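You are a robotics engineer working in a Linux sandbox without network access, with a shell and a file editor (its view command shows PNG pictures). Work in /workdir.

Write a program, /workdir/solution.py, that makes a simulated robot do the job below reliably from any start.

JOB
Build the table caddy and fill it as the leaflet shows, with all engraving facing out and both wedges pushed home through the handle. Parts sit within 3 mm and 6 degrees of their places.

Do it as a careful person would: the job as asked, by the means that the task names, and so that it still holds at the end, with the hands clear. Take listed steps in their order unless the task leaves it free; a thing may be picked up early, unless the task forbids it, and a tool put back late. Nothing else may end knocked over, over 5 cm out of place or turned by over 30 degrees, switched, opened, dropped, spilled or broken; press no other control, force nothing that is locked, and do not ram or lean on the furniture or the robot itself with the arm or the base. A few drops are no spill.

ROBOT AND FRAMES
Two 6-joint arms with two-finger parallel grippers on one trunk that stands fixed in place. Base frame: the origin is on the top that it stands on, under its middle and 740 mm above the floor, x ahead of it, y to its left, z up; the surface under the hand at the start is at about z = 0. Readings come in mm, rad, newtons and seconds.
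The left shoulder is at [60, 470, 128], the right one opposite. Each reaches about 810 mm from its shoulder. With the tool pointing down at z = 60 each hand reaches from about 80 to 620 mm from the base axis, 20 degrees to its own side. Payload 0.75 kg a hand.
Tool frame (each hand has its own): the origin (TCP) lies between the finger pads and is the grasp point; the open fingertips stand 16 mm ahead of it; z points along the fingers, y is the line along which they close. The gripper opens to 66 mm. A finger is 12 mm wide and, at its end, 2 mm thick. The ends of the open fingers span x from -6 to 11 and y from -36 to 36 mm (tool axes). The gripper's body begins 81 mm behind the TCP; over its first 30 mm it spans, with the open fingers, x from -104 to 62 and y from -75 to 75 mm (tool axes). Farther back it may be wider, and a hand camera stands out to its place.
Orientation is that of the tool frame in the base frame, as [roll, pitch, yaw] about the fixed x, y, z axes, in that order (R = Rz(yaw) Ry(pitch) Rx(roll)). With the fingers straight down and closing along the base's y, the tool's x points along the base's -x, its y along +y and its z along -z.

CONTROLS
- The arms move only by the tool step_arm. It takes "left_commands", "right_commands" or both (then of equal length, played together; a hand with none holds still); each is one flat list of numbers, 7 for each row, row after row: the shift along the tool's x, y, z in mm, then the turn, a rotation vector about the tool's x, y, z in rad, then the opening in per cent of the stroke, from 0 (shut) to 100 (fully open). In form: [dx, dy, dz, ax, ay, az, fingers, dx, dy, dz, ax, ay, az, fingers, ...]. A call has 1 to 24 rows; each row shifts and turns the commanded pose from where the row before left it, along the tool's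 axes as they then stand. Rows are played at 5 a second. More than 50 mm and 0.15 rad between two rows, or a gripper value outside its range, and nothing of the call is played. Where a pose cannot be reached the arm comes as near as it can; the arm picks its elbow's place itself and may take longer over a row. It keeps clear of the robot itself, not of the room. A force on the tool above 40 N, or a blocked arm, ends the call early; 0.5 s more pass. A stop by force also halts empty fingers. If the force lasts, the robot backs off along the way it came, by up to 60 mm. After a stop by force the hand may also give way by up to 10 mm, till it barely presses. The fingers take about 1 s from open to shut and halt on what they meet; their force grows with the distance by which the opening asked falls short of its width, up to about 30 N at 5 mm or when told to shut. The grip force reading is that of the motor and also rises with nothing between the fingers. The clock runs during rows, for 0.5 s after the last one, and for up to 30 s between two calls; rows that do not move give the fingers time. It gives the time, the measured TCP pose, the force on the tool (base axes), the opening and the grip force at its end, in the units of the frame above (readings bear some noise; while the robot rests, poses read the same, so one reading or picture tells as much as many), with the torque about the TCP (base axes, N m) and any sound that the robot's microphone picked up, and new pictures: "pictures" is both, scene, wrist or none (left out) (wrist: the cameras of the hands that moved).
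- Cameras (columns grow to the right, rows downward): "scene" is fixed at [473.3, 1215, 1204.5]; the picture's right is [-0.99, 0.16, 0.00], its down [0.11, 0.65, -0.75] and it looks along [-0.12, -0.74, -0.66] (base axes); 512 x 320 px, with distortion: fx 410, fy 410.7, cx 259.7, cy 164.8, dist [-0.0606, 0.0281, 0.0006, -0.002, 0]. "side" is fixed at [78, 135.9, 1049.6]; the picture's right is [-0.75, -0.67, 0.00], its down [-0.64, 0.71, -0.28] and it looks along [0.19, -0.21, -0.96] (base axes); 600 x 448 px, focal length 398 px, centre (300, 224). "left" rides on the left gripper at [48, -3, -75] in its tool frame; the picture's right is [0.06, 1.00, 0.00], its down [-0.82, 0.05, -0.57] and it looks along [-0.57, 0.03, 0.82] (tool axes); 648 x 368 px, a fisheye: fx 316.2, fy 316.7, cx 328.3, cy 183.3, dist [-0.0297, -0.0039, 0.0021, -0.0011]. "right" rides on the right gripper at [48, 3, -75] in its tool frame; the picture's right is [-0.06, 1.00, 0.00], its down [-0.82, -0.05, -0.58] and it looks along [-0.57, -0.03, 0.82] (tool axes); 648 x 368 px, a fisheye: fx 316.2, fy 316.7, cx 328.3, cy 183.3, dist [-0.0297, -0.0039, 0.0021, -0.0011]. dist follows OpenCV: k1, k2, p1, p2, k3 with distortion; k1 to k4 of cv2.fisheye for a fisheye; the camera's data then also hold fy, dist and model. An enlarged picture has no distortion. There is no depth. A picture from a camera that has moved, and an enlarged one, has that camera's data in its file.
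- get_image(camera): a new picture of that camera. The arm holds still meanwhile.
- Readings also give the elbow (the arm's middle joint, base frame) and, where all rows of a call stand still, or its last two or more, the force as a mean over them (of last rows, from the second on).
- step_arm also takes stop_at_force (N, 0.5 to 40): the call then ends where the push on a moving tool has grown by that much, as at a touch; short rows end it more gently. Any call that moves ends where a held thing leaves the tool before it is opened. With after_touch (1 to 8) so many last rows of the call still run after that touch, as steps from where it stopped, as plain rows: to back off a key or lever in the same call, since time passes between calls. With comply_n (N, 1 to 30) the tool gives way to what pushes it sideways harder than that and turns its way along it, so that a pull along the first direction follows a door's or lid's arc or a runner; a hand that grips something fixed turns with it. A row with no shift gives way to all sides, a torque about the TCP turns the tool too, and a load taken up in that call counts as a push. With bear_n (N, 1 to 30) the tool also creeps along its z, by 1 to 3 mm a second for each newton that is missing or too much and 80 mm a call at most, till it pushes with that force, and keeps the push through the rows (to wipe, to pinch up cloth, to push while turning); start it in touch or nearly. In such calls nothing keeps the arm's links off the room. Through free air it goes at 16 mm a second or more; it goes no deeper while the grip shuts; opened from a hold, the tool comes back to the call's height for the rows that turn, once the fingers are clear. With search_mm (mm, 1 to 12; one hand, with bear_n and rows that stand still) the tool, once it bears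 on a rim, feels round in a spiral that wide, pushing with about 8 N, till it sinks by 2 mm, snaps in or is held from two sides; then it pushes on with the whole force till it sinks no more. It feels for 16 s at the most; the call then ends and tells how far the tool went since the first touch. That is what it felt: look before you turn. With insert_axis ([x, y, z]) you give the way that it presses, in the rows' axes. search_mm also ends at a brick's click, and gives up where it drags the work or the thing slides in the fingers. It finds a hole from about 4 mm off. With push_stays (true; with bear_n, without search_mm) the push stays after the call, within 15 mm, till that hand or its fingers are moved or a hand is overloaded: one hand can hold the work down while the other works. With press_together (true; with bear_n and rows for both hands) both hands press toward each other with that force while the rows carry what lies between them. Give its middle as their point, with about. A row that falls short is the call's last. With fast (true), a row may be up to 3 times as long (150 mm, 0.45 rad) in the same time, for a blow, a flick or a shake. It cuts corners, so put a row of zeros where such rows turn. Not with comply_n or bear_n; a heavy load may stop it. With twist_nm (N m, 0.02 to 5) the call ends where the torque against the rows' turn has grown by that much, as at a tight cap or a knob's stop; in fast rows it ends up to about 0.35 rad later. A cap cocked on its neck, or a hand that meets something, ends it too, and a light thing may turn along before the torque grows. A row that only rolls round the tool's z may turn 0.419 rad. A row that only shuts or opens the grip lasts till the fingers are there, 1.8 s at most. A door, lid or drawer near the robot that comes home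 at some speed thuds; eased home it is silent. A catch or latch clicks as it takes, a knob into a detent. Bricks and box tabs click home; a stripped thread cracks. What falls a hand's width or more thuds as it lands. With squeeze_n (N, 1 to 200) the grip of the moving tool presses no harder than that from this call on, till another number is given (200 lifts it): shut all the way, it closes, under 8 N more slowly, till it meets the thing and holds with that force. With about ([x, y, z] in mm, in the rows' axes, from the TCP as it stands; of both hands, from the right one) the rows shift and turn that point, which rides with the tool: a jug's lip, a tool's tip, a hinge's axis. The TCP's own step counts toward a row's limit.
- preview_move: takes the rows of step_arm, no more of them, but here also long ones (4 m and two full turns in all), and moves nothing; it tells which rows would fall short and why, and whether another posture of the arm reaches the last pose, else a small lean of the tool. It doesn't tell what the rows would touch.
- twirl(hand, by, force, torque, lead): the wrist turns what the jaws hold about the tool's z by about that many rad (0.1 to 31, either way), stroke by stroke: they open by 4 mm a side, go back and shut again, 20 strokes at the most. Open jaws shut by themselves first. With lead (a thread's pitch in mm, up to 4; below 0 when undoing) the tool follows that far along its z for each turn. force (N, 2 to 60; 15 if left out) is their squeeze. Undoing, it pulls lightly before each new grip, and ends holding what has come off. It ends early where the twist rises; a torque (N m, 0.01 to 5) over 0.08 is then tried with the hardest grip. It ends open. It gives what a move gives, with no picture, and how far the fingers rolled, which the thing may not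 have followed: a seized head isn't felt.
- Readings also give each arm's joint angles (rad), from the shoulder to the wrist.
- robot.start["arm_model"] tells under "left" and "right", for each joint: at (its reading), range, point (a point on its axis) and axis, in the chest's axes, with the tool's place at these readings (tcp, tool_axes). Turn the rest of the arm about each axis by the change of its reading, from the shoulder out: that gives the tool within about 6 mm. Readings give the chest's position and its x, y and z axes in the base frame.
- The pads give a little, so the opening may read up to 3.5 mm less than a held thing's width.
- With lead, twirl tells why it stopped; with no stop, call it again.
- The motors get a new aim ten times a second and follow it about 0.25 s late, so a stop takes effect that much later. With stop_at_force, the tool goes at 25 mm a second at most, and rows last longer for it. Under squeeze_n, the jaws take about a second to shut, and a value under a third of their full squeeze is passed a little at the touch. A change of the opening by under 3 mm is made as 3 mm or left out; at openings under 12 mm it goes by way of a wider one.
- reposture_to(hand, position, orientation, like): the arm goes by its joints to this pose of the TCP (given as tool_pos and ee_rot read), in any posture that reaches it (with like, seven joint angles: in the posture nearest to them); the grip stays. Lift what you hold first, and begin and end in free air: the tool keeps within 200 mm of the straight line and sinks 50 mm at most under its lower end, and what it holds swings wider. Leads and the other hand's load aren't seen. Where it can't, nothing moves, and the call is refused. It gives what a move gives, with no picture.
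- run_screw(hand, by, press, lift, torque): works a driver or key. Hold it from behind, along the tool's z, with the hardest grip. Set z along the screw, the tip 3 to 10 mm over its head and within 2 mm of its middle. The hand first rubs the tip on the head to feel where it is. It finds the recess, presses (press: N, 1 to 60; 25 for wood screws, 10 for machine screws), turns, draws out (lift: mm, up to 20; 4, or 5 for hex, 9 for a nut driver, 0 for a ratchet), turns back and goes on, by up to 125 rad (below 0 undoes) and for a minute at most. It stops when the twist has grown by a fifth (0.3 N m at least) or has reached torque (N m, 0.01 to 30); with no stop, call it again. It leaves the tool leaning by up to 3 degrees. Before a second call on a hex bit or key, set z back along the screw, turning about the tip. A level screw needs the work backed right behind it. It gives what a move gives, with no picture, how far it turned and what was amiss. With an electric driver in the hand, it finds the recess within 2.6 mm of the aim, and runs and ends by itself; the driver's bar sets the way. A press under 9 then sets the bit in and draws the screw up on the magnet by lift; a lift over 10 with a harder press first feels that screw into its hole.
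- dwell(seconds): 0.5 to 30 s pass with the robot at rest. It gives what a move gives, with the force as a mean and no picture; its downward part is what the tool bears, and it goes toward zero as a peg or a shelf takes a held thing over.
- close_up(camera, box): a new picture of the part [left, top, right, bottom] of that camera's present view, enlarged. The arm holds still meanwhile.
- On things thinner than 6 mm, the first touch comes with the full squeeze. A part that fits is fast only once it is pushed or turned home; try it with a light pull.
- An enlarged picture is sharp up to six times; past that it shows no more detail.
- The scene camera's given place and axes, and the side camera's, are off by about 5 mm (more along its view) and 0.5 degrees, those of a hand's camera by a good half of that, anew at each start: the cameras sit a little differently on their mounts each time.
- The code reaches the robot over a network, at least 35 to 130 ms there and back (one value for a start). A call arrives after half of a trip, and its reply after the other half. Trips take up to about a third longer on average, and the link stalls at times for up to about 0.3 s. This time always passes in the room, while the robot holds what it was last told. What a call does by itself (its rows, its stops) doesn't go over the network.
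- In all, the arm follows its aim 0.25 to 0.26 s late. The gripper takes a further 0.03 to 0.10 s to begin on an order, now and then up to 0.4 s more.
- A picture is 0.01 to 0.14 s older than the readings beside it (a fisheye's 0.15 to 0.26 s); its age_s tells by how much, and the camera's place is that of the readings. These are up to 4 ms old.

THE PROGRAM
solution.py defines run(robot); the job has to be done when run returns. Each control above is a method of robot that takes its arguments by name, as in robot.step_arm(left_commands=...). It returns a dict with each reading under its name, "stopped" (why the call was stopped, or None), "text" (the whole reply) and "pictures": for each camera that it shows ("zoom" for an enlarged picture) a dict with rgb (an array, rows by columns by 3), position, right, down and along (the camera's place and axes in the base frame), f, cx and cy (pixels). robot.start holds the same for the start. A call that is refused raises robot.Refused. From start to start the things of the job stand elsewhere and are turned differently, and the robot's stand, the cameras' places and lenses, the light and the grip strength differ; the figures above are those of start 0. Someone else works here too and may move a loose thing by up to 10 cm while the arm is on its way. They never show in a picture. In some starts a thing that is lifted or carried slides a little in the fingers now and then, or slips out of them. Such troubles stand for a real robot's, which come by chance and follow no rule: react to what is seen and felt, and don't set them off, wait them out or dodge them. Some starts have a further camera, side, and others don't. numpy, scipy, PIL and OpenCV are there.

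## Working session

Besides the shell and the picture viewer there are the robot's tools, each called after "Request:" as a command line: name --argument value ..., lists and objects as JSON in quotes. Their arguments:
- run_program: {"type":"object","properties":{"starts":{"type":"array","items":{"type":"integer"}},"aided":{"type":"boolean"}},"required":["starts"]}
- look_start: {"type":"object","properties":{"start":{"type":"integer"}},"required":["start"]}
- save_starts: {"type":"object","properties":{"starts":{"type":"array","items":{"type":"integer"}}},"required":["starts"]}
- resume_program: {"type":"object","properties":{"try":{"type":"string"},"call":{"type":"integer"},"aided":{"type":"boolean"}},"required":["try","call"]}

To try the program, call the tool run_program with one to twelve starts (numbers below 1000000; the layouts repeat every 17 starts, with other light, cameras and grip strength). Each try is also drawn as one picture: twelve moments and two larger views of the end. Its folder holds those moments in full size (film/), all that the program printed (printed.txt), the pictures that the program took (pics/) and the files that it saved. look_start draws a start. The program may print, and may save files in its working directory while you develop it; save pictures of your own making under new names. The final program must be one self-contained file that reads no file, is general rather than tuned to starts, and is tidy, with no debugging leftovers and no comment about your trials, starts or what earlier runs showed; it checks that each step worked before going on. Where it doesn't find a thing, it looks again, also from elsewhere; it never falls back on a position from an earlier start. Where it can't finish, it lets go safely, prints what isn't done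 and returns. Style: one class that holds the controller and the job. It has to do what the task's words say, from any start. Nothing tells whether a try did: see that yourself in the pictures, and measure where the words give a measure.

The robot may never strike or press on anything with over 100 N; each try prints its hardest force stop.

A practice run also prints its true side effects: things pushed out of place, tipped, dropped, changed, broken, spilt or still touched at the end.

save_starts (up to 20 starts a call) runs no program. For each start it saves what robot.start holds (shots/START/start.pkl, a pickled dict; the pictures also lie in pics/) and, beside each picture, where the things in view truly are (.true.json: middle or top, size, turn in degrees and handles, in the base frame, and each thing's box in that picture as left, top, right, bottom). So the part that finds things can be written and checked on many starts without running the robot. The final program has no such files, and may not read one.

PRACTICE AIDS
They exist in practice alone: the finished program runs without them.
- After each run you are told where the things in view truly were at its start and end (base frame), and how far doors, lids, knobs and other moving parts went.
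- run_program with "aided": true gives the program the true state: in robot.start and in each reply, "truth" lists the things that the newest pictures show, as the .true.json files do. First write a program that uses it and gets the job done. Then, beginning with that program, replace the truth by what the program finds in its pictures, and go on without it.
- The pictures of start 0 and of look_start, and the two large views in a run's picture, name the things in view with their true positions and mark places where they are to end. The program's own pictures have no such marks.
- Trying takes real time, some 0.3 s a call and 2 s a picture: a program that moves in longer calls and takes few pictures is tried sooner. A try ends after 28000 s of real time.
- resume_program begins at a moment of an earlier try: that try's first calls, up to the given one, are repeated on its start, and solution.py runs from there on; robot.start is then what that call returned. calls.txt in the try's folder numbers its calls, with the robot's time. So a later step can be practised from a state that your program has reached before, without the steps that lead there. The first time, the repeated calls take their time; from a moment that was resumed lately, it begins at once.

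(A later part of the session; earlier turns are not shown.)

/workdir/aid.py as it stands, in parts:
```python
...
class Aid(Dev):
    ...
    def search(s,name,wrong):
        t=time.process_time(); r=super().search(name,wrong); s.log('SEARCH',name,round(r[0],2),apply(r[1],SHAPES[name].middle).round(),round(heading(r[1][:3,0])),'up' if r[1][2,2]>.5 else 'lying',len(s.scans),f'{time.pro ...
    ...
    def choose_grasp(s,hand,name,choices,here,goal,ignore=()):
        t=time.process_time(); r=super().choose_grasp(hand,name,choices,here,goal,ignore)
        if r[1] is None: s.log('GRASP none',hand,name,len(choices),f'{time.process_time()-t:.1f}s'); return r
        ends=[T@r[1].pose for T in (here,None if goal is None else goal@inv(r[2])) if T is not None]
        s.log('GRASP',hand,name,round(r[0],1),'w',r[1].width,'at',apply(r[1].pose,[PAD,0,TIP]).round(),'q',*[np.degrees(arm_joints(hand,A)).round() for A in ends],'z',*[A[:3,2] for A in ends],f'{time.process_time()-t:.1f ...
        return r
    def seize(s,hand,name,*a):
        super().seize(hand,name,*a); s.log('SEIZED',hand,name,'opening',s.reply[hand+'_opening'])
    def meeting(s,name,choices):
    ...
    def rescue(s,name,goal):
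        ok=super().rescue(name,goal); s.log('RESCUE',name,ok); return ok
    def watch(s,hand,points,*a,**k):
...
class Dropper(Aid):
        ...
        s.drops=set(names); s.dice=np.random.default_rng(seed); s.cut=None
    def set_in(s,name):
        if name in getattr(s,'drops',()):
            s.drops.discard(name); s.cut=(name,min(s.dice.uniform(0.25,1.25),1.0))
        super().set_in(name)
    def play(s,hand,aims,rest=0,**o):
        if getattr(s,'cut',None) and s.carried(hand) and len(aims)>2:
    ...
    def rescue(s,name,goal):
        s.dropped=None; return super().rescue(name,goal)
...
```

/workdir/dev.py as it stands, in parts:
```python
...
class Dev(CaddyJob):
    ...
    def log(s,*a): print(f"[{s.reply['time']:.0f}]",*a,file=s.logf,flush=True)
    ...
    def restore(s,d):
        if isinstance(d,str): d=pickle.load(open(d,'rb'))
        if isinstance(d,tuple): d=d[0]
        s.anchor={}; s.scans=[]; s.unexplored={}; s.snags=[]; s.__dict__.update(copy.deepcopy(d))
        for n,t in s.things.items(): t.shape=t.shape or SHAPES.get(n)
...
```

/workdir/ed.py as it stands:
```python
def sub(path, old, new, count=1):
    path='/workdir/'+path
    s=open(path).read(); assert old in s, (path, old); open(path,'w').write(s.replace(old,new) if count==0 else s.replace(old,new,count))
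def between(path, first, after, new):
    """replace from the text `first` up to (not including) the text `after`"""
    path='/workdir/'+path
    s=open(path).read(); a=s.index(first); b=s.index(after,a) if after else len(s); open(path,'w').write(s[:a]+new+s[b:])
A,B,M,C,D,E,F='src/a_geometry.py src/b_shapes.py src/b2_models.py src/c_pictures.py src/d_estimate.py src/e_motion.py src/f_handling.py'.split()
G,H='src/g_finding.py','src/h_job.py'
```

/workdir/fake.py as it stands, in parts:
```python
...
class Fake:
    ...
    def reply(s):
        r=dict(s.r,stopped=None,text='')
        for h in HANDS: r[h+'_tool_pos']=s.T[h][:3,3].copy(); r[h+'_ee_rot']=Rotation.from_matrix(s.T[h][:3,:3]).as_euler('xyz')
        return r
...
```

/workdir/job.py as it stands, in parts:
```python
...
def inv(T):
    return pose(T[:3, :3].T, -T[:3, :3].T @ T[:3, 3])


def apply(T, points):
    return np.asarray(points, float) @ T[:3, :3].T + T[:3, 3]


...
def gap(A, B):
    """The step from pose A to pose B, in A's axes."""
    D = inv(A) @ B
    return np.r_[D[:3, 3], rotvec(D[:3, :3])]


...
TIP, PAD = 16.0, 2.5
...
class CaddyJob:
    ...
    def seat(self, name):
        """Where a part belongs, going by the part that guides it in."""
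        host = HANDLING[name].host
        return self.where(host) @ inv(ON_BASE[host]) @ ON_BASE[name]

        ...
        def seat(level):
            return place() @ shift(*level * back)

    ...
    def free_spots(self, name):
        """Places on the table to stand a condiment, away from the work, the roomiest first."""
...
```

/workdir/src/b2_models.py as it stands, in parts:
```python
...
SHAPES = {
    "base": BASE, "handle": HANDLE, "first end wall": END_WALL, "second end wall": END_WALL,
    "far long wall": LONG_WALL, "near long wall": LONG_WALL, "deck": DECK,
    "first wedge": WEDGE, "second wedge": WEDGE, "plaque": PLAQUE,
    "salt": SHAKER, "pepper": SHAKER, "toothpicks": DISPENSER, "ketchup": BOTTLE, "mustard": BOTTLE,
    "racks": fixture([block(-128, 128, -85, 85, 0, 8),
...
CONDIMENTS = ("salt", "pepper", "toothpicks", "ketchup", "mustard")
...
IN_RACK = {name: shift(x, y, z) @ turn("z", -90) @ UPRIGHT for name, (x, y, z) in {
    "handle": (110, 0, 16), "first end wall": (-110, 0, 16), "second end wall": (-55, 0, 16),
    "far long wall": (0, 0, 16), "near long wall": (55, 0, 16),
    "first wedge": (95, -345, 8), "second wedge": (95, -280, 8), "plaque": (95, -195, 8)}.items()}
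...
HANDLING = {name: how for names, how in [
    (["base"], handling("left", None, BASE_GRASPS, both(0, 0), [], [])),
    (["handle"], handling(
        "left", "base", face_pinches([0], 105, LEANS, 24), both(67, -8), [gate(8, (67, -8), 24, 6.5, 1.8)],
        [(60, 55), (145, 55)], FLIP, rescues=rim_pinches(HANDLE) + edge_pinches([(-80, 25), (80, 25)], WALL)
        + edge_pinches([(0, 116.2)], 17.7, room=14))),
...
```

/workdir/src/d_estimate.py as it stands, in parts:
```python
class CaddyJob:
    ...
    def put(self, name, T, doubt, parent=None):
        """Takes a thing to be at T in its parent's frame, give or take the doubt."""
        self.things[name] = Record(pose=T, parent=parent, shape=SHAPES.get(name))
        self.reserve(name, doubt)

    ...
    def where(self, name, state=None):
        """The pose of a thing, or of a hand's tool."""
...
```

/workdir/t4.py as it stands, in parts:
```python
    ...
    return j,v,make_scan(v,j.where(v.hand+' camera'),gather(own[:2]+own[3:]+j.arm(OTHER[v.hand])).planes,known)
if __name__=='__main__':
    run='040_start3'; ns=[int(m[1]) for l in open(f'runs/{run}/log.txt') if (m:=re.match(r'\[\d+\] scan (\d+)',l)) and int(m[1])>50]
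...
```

```bash
cd /workdir && python3 - <<'EOF'
from ed import *
sub('dev.py','s.snags=[]; s.__dict__.update(copy.deepcopy(d))','''s.snags=[]; s.tries=dict.fromkeys(HANDLING,0); s.unsteady={*IN_RACK,'deck'}; s.__dict__.update(copy.deepcopy(d))
        for g in s.grasp.values(): g.__dict__.setdefault('held',g.pose)''')
sub('aid.py',"ok=super().rescue(name,goal); s.log('RESCUE',name,ok); return ok","super().rescue(name,goal); s.log('RESCUED',name)")
sub('aid.py',"def set_in(s,name):\n        if name in getattr(s,'drops',()):","def set_in(s,name,entered=False):\n        if name in getattr(s,'drops',()):")
sub('aid.py',"        super().set_in(name)\n","        super().set_in(name,entered)\n")
sub('aid.py',"uniform(0.25,1.25)","uniform(0.25,1.4)")
sub('aid.py',"'at',apply(r[1].pose,[PAD,0,TIP]).round(),'q'","'at',apply(r[1].pose,[PAD,0,TIP]).round(),'skew',np.degrees(gap(r[1].held,r[1].pose)[3:]).round(),'q'")
EOF
cat > t14.py <<'EOF'
# offline: rescue planning in saved states with "no room"
from aid import *
import glob,re
class T(Aid):
    def pick(s,hand,name,grasp,twin):
        s.put(name,inv(grasp.held),np.zeros(6),hand); s.grasp[hand]=grasp; s.reply[hand+'_opening']=grasp.width
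    def travel(s,*a,**k): pass
    def look(s,*a,**k): return {}
    def watch(s,*a,**k): return False
    def seize(s,hand,name,grasp,twin): s.pick(hand,name,grasp,twin)
    def let_go(s,h): s.reply[h+'_opening']=66
    def park(s,h): pass
def states(pat):
    for f in sorted(glob.glob(f'runs/{pat}/log.txt')):
        L=open(f).read().split('\n'); seen=set()
        for k,l in enumerate(L):
            m=re.search(r'NOTE no room to \w+ the (.*?) \|',l)
            if m and m[1] not in seen:
                seen.add(m[1]); yield f.replace('log.txt','mark_'+L[k+1].split()[2]+'.pkl'),m[1]
if __name__=='__main__':
  for f,name in states(sys.argv[1]):
    if len(sys.argv)>2 and sys.argv[2] not in name: continue
    j=T.__new__(T); j.restore(f); j.robot=None; j.logf=sys.stdout
    print('==',f,name,apply(j.where(name),SHAPES[name].middle).round(),j.where(name)[:3,2])
    try: j.rescue(name,j.free_spots(name)[0] if name in CONDIMENTS else j.seat(name))
    except RuntimeError as e: print('ERR',e)
EOF
time python3 t14.py '04[234]*' | cut -c1-190 | awk '!/GRASP/ || $NF!="0.0s"'
```

```text
== runs/042_start44/mark_trouble253.pkl first end wall [230. 136.  34.] [-0.79 -0.1   0.61]
[548] GRASP left first end wall 7.9 w 5.6 at [-20.  30.   0.] skew [0. 0. 0.] q [-52.  22.  99. -30.  39.  59.] z [-0.   -0.5  -0.87] 0.2s
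[548] GRASP none right first end wall 815 0.7s
[548] GRASP left first end wall 5.4 w 5.6 at [52. 34. -2.] skew [23.  0. 12.] q [ -58.   24.   92.  -14.   72. -137.] z [-0.26 -0.02 -0.97] 1.2s
[548] MEET first end wall 60 [-43.  39.   0.] [291.  66. 259.  24.  43. 106.] 1.3s
[548] MEET first end wall 2 [20. 30.  0.] [387. -89. 281.  87.  41.  73.] 1.2s
[548] RESCUED first end wall
== runs/042_start45/mark_trouble542.pkl near long wall [382. 281.  22.] [-0.05  0.04 -1.  ]
[1177] GRASP left near long wall 5.5 w 5.6 at [ 0. 38.  0.] skew [0. 0. 0.] q [-67.  20.  94.   0.  66. -69.] z [ 0.  0. -1.] 0.1s
[1177] GRASP none right near long wall 1014 0.6s
[1177] GRASP left near long wall -3.4 w 5.6 at [78. 19.  4.] skew [40.  0. 16.] q [   9.   13.  130.  -59.   60. -119.] z [ 0.06 -0.74 -0.67] 3.1s
[1177] MEET near long wall 68 [-16.  16.   0.] [ 334.   38.  309. -110.  -33.   95.] 1.2s
[1177] MEET near long wall 2 [ 0. 38.  0.] [373.  42. 333.  -4.  43.  -1.] 1.2s
[1177] RESCUED near long wall
== runs/042_start46/mark_trouble139.pkl handle [519. 107.  53.] [ 0.72  0.04 -0.69]
[303] GRASP right handle -6.3 w 5.6 at [-78.  20.   4.] skew [42. -0. -2.] q [ 43.  45.  71.  47.  29. -40.] z [ 0.24  0.69 -0.68] 0.6s
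[303] GRASP none left handle 1170 1.1s
[303] MEET handle 2 [  0. 105.   0.] [ 319. -115.  236.   60.   47.  101.] 1.2s
[303] RESCUED handle
== runs/042_start49/mark_trouble386.pkl second end wall [226. 186.  -3.] [-0.18 -0.11 -0.98]
[827] GRASP left second end wall 10.0 w 5.6 at [-20.  30.   0.] skew [0. 0. 0.] q [-80.  12. 112.  -6.  37.  15.] z [-0.   -0.34 -0.94] 0.2s
[827] GRASP none right second end wall 775 0.6s
[827] GRASP none left second end wall 1062 2.0s
ERR no room to take the second end wall
== runs/043_start34/mark_trouble700.pkl salt [311. 125.  17.] [-0.93  0.38 -0.  ]
[1319] GRASP right salt 12.0 w 34 at [ 0.  0. 66.] skew [0. 0. 0.] q [ -1.  10. 105.   0.  64.  -1.] z [ 0.  0. -1.] 0.2s
[1319] GRASP right salt 12.0 w 34 at [ 0.  0. 66.] skew [0. 0. 0.] q [ -1.  10. 105.   0.  64.  -1.] z [ 0.  0. -1.] 0.2s
[1319] GRASP right salt 12.0 w 34 at [ 0.  0. 66.] skew [0. 0. 0.] q [ -1.  10. 105.   0.  64.  -1.] z [ 0.  0. -1.] 0.2s
[1319] GRASP right salt 12.0 w 34 at [ 0.  0. 66.] skew [0. 0. 0.] q [ -1.  10. 105.   0.  64.  -1.] z [ 0. -0. -1.] 0.2s
[1319] GRASP right salt 12.0 w 34 at [ 0.  0. 66.] skew [0. 0. 0.] q [ -1.  10. 105.   0.  64.  -1.] z [ 0. -0. -1.] 0.2s
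[1319] GRASP right salt 12.0 w 34 at [ 0.  0. 66.] skew [0. 0. 0.] q [ -1.  10. 105.   0.  64.  -1.] z [ 0. -0. -1.] 0.2s
[1319] GRASP right salt 12.0 w 34 at [-0.  0. 66.] skew [0. 0. 0.] q [ -1.  10. 105.   0.  64.  -1.] z [ 0.  0. -1.] 0.2s
[1319] GRASP right salt 12.0 w 34 at [-0.  0. 66.] skew [0. 0. 0.] q [ -1.  10. 105.   0.  64.  -1.] z [ 0.  0. -1.] 0.2s
[1319] GRASP right salt 12.0 w 34 at [-0.  0. 66.] skew [0. 0. 0.] q [ -1.  10. 105.   0.  64.  -1.] z [ 0.  0. -1.] 0.2s
[1319] GRASP right salt 12.0 w 34 at [-0.  0. 66.] skew [0. 0. 0.] q [ -1.  10. 105.   0.  64.  -1.] z [ 0.  0. -1.] 0.2s
[1319] GRASP right salt 12.0 w 34 at [-0.  0. 66.] skew [0. 0. 0.] q [ -1.  10. 105.   0.  64.  -1.] z [ 0.  0. -1.] 0.2s
[1319] GRASP right salt 12.0 w 34 at [-0. -0. 66.] skew [0. 0. 0.] q [ -1.  10. 105.   0.  64.  -1.] z [ 0.  0. -1.] 0.2s
[1319] GRASP right salt 12.0 w 34 at [-0. -0. 66.] skew [0. 0. 0.] q [ -1.  10. 105.   0.  64.  -1.] z [ 0. -0. -1.] 0.2s
[1319] GRASP right salt 12.0 w 34 at [-0. -0. 66.] skew [0. 0. 0.] q [ -1.  10. 105.   0.  64.  -1.] z [ 0.  0. -1.] 0.2s
[1319] GRASP right salt 12.0 w 34 at [-0. -0. 66.] skew [0. 0. 0.] q [ -1.  10. 105.   0.  64.  -1.] z [ 0.  0. -1.] 0.2s
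[1319] GRASP right salt 12.0 w 34 at [ 0. -0. 66.] skew [0. 0. 0.] q [ -1.  10. 105.   0.  64.  -1.] z [ 0.  0. -1.] 0.2s
[1319] GRASP right salt 12.0 w 34 at [ 0. -0. 66.] skew [0. 0. 0.] q [ -1.  10. 105.   0.  64.  -1.] z [ 0.  0. -1.] 0.2s
[1319] GRASP right salt 12.0 w 34 at [ 0. -0. 66.] skew [0. 0. 0.] q [ -1.  10. 105.   0.  64.  -1.] z [ 0.  0. -1.] 0.2s
[1319] GRASP right salt 12.0 w 34 at [ 0. -0. 66.] skew [0. 0. 0.] q [ -1.  10. 105.   0.  64.  -1.] z [ 0. -0. -1.] 0.2s
[1319] GRASP left salt -0.1 w 34 at [ 6.  2. 25.] skew [0. 0. 0.] q [-41.  38.  78. -26.  84.  -7.] z [-0.51 -0.13 -0.85] 0.9s
[1319] GRASP none right salt 720 0.7s
[1319] MEET salt 18 [ 0. -0. 66.] [ 365.   43.  288.   -5.   40. -126.] 1.0s
[1319] GRASP right salt 12.0 w 34 at [ 0. -0. 66.] skew [0. 0. 0.] q [ -1.  10. 105.   0.  64.  -1.] z [ 0.  0. -1.] 0.2s
[1319] RESCUED salt
== runs/043_start34/mark_trouble836.pkl pepper [ 636. -306.   17.] [0.99 0.1  0.  ]
[1600] GRASP right pepper 12.0 w 34 at [ 0.  0. 66.] skew [0. 0. 0.] q [  1.  10. 105.  -0.  64.   1.] z [ 0.  0. -1.] 0.2s
[1600] GRASP right pepper 12.0 w 34 at [ 0.  0. 66.] skew [0. 0. 0.] q [  1.  10. 105.  -0.  64.   1.] z [ 0.  0. -1.] 0.2s
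[1600] GRASP right pepper 12.0 w 34 at [ 0.  0. 66.] skew [0. 0. 0.] q [  1.  10. 105.  -0.  64.   1.] z [ 0.  0. -1.] 0.2s
[1600] GRASP right pepper 12.0 w 34 at [ 0.  0. 66.] skew [0. 0. 0.] q [  1.  10. 105.  -0.  64.   1.] z [ 0. -0. -1.] 0.2s
[1600] GRASP right pepper 12.0 w 34 at [ 0.  0. 66.] skew [0. 0. 0.] q [  1.  10. 105.  -0.  64.   1.] z [ 0. -0. -1.] 0.2s
[1600] GRASP right pepper 12.0 w 34 at [ 0.  0. 66.] skew [0. 0. 0.] q [  1.  10. 105.  -0.  64.   1.] z [ 0. -0. -1.] 0.2s
[1600] GRASP right pepper 12.0 w 34 at [-0.  0. 66.] skew [0. 0. 0.] q [  1.  10. 105.  -0.  64.   1.] z [ 0.  0. -1.] 0.2s
[1600] GRASP right pepper 12.0 w 34 at [-0.  0. 66.] skew [0. 0. 0.] q [  1.  10. 105.  -0.  64.   1.] z [ 0.  0. -1.] 0.2s
[1600] GRASP right pepper 12.0 w 34 at [-0.  0. 66.] skew [0. 0. 0.] q [  1.  10. 105.  -0.  64.   1.] z [ 0.  0. -1.] 0.2s
[1600] GRASP right pepper 12.0 w 34 at [-0.  0. 66.] skew [0. 0. 0.] q [  1.  10. 105.  -0.  64.   1.] z [ 0.  0. -1.] 0.2s
[1600] GRASP right pepper 12.0 w 34 at [-0.  0. 66.] skew [0. 0. 0.] q [  1.  10. 105.  -0.  64.   1.] z [ 0.  0. -1.] 0.2s
[1600] GRASP right pepper 12.0 w 34 at [-0. -0. 66.] skew [0. 0. 0.] q [  1.  10. 105.  -0.  64.   1.] z [ 0.  0. -1.] 0.2s
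[1600] GRASP right pepper 12.0 w 34 at [-0. -0. 66.] skew [0. 0. 0.] q [  1.  10. 105.  -0.  64.   1.] z [ 0. -0. -1.] 0.2s
[1600] GRASP right pepper 12.0 w 34 at [-0. -0. 66.] skew [0. 0. 0.] q [  1.  10. 105.  -0.  64.   1.] z [ 0.  0. -1.] 0.2s
[1600] GRASP right pepper 12.0 w 34 at [-0. -0. 66.] skew [0. 0. 0.] q [  1.  10. 105.  -0.  64.   1.] z [ 0.  0. -1.] 0.2s
[1600] GRASP right pepper 12.0 w 34 at [ 0. -0. 66.] skew [0. 0. 0.] q [  1.  10. 105.  -0.  64.   1.] z [ 0.  0. -1.] 0.2s
[1600] GRASP right pepper 12.0 w 34 at [ 0. -0. 66.] skew [0. 0. 0.] q [  1.  10. 105.  -0.  64.   1.] z [ 0.  0. -1.] 0.2s
[1600] GRASP right pepper 12.0 w 34 at [ 0. -0. 66.] skew [0. 0. 0.] q [  1.  10. 105.  -0.  64.   1.] z [ 0.  0. -1.] 0.2s
[1600] GRASP right pepper 12.0 w 34 at [ 0. -0. 66.] skew [0. 0. 0.] q [  1.  10. 105.  -0.  64.   1.] z [ 0. -0. -1.] 0.2s
[1600] GRASP none left pepper 504 0.1s
[1600] GRASP right pepper 10.0 w 34 at [ 7. -0. 22.] skew [0. 0. 0.] q [  16.   54.   42.   -0.   84. -170.] z [ 0.  0. -1.] 0.1s
ERR the hands can't pass the pepper
== runs/043_start34/mark_trouble1229.pkl mustard [307. -70.  21.] [-1.    0.02  0.  ]
[2353] GRASP right mustard 12.0 w 42 at [ 0.  0. 77.] skew [0. 0. 0.] q [ -1.  10. 104.   0.  66.  -1.] z [ 0.  0. -1.] 0.2s
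[2353] GRASP right mustard 12.0 w 42 at [ 0.  0. 77.] skew [0. 0. 0.] q [ -1.  10. 104.   0.  66.  -1.] z [ 0.  0. -1.] 0.2s
[2353] GRASP right mustard 12.0 w 42 at [ 0.  0. 77.] skew [0. 0. 0.] q [ -1.  10. 104.   0.  66.  -1.] z [ 0.  0. -1.] 0.2s
[2353] GRASP right mustard 12.0 w 42 at [ 0.  0. 77.] skew [0. 0. 0.] q [ -1.  10. 104.   0.  66.  -1.] z [ 0. -0. -1.] 0.2s
[2353] GRASP right mustard 12.0 w 42 at [ 0.  0. 77.] skew [0. 0. 0.] q [ -1.  10. 104.   0.  66.  -1.] z [ 0. -0. -1.] 0.2s
[2353] GRASP right mustard 12.0 w 42 at [ 0.  0. 77.] skew [0. 0. 0.] q [ -1.  10. 104.   0.  66.  -1.] z [ 0. -0. -1.] 0.2s
[2353] GRASP right mustard 12.0 w 42 at [-0.  0. 77.] skew [0. 0. 0.] q [ -1.  10. 104.   0.  66.  -1.] z [ 0.  0. -1.] 0.2s
[2353] GRASP right mustard 12.0 w 42 at [-0.  0. 77.] skew [0. 0. 0.] q [ -1.  10. 104.   0.  66.  -1.] z [ 0.  0. -1.] 0.2s
[2353] GRASP right mustard 12.0 w 42 at [-0.  0. 77.] skew [0. 0. 0.] q [ -1.  10. 104.   0.  66.  -1.] z [ 0.  0. -1.] 0.2s
[2353] GRASP right mustard 12.0 w 42 at [-0.  0. 77.] skew [0. 0. 0.] q [ -1.  10. 104.   0.  66.  -1.] z [ 0.  0. -1.] 0.2s
[2353] GRASP right mustard 12.0 w 42 at [-0.  0. 77.] skew [0. 0. 0.] q [ -1.  10. 104.   0.  66.  -1.] z [ 0.  0. -1.] 0.2s
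[2353] GRASP right mustard 12.0 w 42 at [-0. -0. 77.] skew [0. 0. 0.] q [ -1.  10. 104.   0.  66.  -1.] z [ 0.  0. -1.] 0.2s
[2353] GRASP right mustard 12.0 w 42 at [-0. -0. 77.] skew [0. 0. 0.] q [ -1.  10. 104.   0.  66.  -1.] z [ 0. -0. -1.] 0.2s
[2353] GRASP right mustard 12.0 w 42 at [-0. -0. 77.] skew [0. 0. 0.] q [ -1.  10. 104.   0.  66.  -1.] z [ 0.  0. -1.] 0.2s
[2353] GRASP right mustard 12.0 w 42 at [-0. -0. 77.] skew [0. 0. 0.] q [ -1.  10. 104.   0.  66.  -1.] z [ 0.  0. -1.] 0.2s
[2353] GRASP right mustard 12.0 w 42 at [ 0. -0. 77.] skew [0. 0. 0.] q [ -1.  10. 104.   0.  66.  -1.] z [ 0.  0. -1.] 0.2s
[2353] GRASP right mustard 12.0 w 42 at [ 0. -0. 77.] skew [0. 0. 0.] q [ -1.  10. 104.   0.  66.  -1.] z [ 0.  0. -1.] 0.2s
[2353] GRASP right mustard 12.0 w 42 at [ 0. -0. 77.] skew [0. 0. 0.] q [ -1.  10. 104.   0.  66.  -1.] z [ 0.  0. -1.] 0.2s
[2353] GRASP right mustard 12.0 w 42 at [ 0. -0. 77.] skew [0. 0. 0.] q [ -1.  10. 104.   0.  66.  -1.] z [ 0. -0. -1.] 0.2s
[2353] GRASP none left mustard 504 0.4s
[2353] GRASP right mustard 8.2 w 42 at [ 6. -0. 30.] skew [0. 0. 0.] q [46. 48. 57. 18. 93. 45.] z [-0.42  0.01 -0.91] 0.6s
ERR the hands can't pass the mustard
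== runs/044_start43/mark_trouble693.pkl second wedge [397.  72.  -0.] [-0.05 -0.22  0.97]
[1255] GRASP none right second wedge 220 0.2s
[1255] GRASP none left second wedge 402 0.5s
ERR no room to take the second wedge
== runs/044_start43/mark_trouble1450.pkl pepper [29. 62. 17.] [-0.8  0.6  0. ]
[2715] GRASP right pepper 12.0 w 34 at [ 0.  0. 66.] skew [0. 0. 0.] q [ -7.  11. 105.   0.  64.  -7.] z [ 0.  0. -1.] 0.2s
[2715] GRASP right pepper 12.0 w 34 at [ 0.  0. 66.] skew [0. 0. 0.] q [ -7.  11. 105.   0.  64.  -7.] z [ 0.  0. -1.] 0.2s
[2715] GRASP right pepper 12.0 w 34 at [ 0.  0. 66.] skew [0. 0. 0.] q [ -7.  11. 105.   0.  64.  -7.] z [ 0.  0. -1.] 0.2s
[2715] GRASP right pepper 12.0 w 34 at [ 0.  0. 66.] skew [0. 0. 0.] q [ -7.  11. 105.   0.  64.  -7.] z [ 0. -0. -1.] 0.2s
[2715] GRASP right pepper 12.0 w 34 at [ 0.  0. 66.] skew [0. 0. 0.] q [ -7.  11. 105.   0.  64.  -7.] z [ 0. -0. -1.] 0.2s
[2715] GRASP right pepper 12.0 w 34 at [ 0.  0. 66.] skew [0. 0. 0.] q [ -7.  11. 105.   0.  64.  -7.] z [ 0. -0. -1.] 0.2s
[2715] GRASP right pepper 12.0 w 34 at [-0.  0. 66.] skew [0. 0. 0.] q [ -7.  11. 105.   0.  64.  -7.] z [ 0.  0. -1.] 0.2s
[2715] GRASP right pepper 12.0 w 34 at [-0.  0. 66.] skew [0. 0. 0.] q [ -7.  11. 105.   0.  64.  -7.] z [ 0.  0. -1.] 0.2s
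[2715] GRASP right pepper 12.0 w 34 at [-0.  0. 66.] skew [0. 0. 0.] q [ -7.  11. 105.   0.  64.  -7.] z [ 0.  0. -1.] 0.2s
[2715] GRASP right pepper 12.0 w 34 at [-0.  0. 66.] skew [0. 0. 0.] q [ -7.  11. 105.   0.  64.  -7.] z [ 0.  0. -1.] 0.2s
[2715] GRASP right pepper 12.0 w 34 at [-0.  0. 66.] skew [0. 0. 0.] q [ -7.  11. 105.   0.  64.  -7.] z [ 0.  0. -1.] 0.2s
[2715] GRASP right pepper 12.0 w 34 at [-0. -0. 66.] skew [0. 0. 0.] q [ -7.  11. 105.   0.  64.  -7.] z [ 0.  0. -1.] 0.2s
[2715] GRASP right pepper 12.0 w 34 at [-0. -0. 66.] skew [0. 0. 0.] q [ -7.  11. 105.   0.  64.  -7.] z [ 0. -0. -1.] 0.2s
[2715] GRASP right pepper 12.0 w 34 at [-0. -0. 66.] skew [0. 0. 0.] q [ -7.  11. 105.   0.  64.  -7.] z [ 0.  0. -1.] 0.2s
[2715] GRASP right pepper 12.0 w 34 at [-0. -0. 66.] skew [0. 0. 0.] q [ -7.  11. 105.   0.  64.  -7.] z [ 0.  0. -1.] 0.2s
[2715] GRASP right pepper 12.0 w 34 at [ 0. -0. 66.] skew [0. 0. 0.] q [ -7.  11. 105.   0.  64.  -7.] z [ 0.  0. -1.] 0.2s
[2715] GRASP right pepper 12.0 w 34 at [ 0. -0. 66.] skew [0. 0. 0.] q [ -7.  11. 105.   0.  64.  -7.] z [ 0.  0. -1.] 0.2s
[2715] GRASP right pepper 12.0 w 34 at [ 0. -0. 66.] skew [0. 0. 0.] q [ -7.  11. 105.   0.  64.  -7.] z [ 0.  0. -1.] 0.2s
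[2715] GRASP right pepper 12.0 w 34 at [ 0. -0. 66.] skew [0. 0. 0.] q [ -7.  11. 105.   0.  64.  -7.] z [ 0. -0. -1.] 0.2s
[2715] GRASP none left pepper 504 0.8s
[2715] GRASP none right pepper 720 0.8s
ERR no room to take the pepper
== runs/044_start43/mark_trouble1988.pkl ketchup [ 263. -277.   21.] [-0.36 -0.93  0.  ]
[4137] GRASP right ketchup 12.0 w 42 at [ 0.  0. 77.] skew [0. 0. 0.] q [  1.  10. 104.  -0.  66.   1.] z [ 0.  0. -1.] 0.2s
[4137] GRASP right ketchup 12.0 w 42 at [ 0.  0. 77.] skew [0. 0. 0.] q [  1.  10. 104.  -0.  66.   1.] z [ 0.  0. -1.] 0.2s
[4137] GRASP right ketchup 12.0 w 42 at [ 0.  0. 77.] skew [0. 0. 0.] q [  1.  10. 104.  -0.  66.   1.] z [ 0.  0. -1.] 0.2s
[4137] GRASP right ketchup 12.0 w 42 at [ 0.  0. 77.] skew [0. 0. 0.] q [  1.  10. 104.  -0.  66.   1.] z [ 0. -0. -1.] 0.2s
[4137] GRASP right ketchup 12.0 w 42 at [ 0.  0. 77.] skew [0. 0. 0.] q [  1.  10. 104.  -0.  66.   1.] z [ 0. -0. -1.] 0.2s
[4137] GRASP right ketchup 12.0 w 42 at [ 0.  0. 77.] skew [0. 0. 0.] q [  1.  10. 104.  -0.  66.   1.] z [ 0. -0. -1.] 0.2s
[4137] GRASP right ketchup 12.0 w 42 at [-0.  0. 77.] skew [0. 0. 0.] q [  1.  10. 104.  -0.  66.   1.] z [ 0.  0. -1.] 0.2s
[4137] GRASP right ketchup 12.0 w 42 at [-0.  0. 77.] skew [0. 0. 0.] q [  1.  10. 104.  -0.  66.   1.] z [ 0.  0. -1.] 0.2s
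[4137] GRASP right ketchup 12.0 w 42 at [-0.  0. 77.] skew [0. 0. 0.] q [  1.  10. 104.  -0.  66.   1.] z [ 0.  0. -1.] 0.2s
[4137] GRASP right ketchup 12.0 w 42 at [-0.  0. 77.] skew [0. 0. 0.] q [  1.  10. 104.  -0.  66.   1.] z [ 0.  0. -1.] 0.2s
[4137] GRASP right ketchup 12.0 w 42 at [-0.  0. 77.] skew [0. 0. 0.] q [  1.  10. 104.  -0.  66.   1.] z [ 0.  0. -1.] 0.2s
[4137] GRASP right ketchup 12.0 w 42 at [-0. -0. 77.] skew [0. 0. 0.] q [  1.  10. 104.  -0.  66.   1.] z [ 0.  0. -1.] 0.2s
[4137] GRASP right ketchup 12.0 w 42 at [-0. -0. 77.] skew [0. 0. 0.] q [  1.  10. 104.  -0.  66.   1.] z [ 0. -0. -1.] 0.2s
[4137] GRASP right ketchup 12.0 w 42 at [-0. -0. 77.] skew [0. 0. 0.] q [  1.  10. 104.  -0.  66.   1.] z [ 0.  0. -1.] 0.2s
[4137] GRASP right ketchup 12.0 w 42 at [-0. -0. 77.] skew [0. 0. 0.] q [  1.  10. 104.  -0.  66.   1.] z [ 0.  0. -1.] 0.2s
[4137] GRASP right ketchup 12.0 w 42 at [ 0. -0. 77.] skew [0. 0. 0.] q [  1.  10. 104.  -0.  66.   1.] z [ 0.  0. -1.] 0.2s
[4137] GRASP right ketchup 12.0 w 42 at [ 0. -0. 77.] skew [0. 0. 0.] q [  1.  10. 104.  -0.  66.   1.] z [ 0.  0. -1.] 0.2s
[4137] GRASP right ketchup 12.0 w 42 at [ 0. -0. 77.] skew [0. 0. 0.] q [  1.  10. 104.  -0.  66.   1.] z [ 0.  0. -1.] 0.2s
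[4137] GRASP right ketchup 12.0 w 42 at [ 0. -0. 77.] skew [0. 0. 0.] q [  1.  10. 104.  -0.  66.   1.] z [ 0. -0. -1.] 0.2s
[4137] GRASP left ketchup -1.6 w 42 at [ 5.  2. 20.] skew [0. 0. 0.] q [-67.  61.  41. -32.  37.  71.] z [-0.03 -0.75 -0.66] 0.2s
[4137] GRASP right ketchup 6.7 w 42 at [ 7. -0. 15.] skew [0. 0. 0.] q [ 48.   8. 120.  -0.  51. -21.] z [-0. -0. -1.] 1.5s
[4137] MEET ketchup 8 [-7. -2. 51.] [205. -73. 232.   3.  13.  15.] 1.1s
[4137] MEET ketchup 18 [-0.  0. 77.] [301.  16. 183.  16. -35.  47.] 1.0s
[4137] GRASP right ketchup 12.0 w 42 at [-0.  0. 77.] skew [0. 0. 0.] q [  1.  10. 104.  -0.  66.   1.] z [ 0.  0. -1.] 0.2s
[4137] RESCUED ketchup
real	0m38.999s
user	0m57.604s
sys	0m0.221s
```

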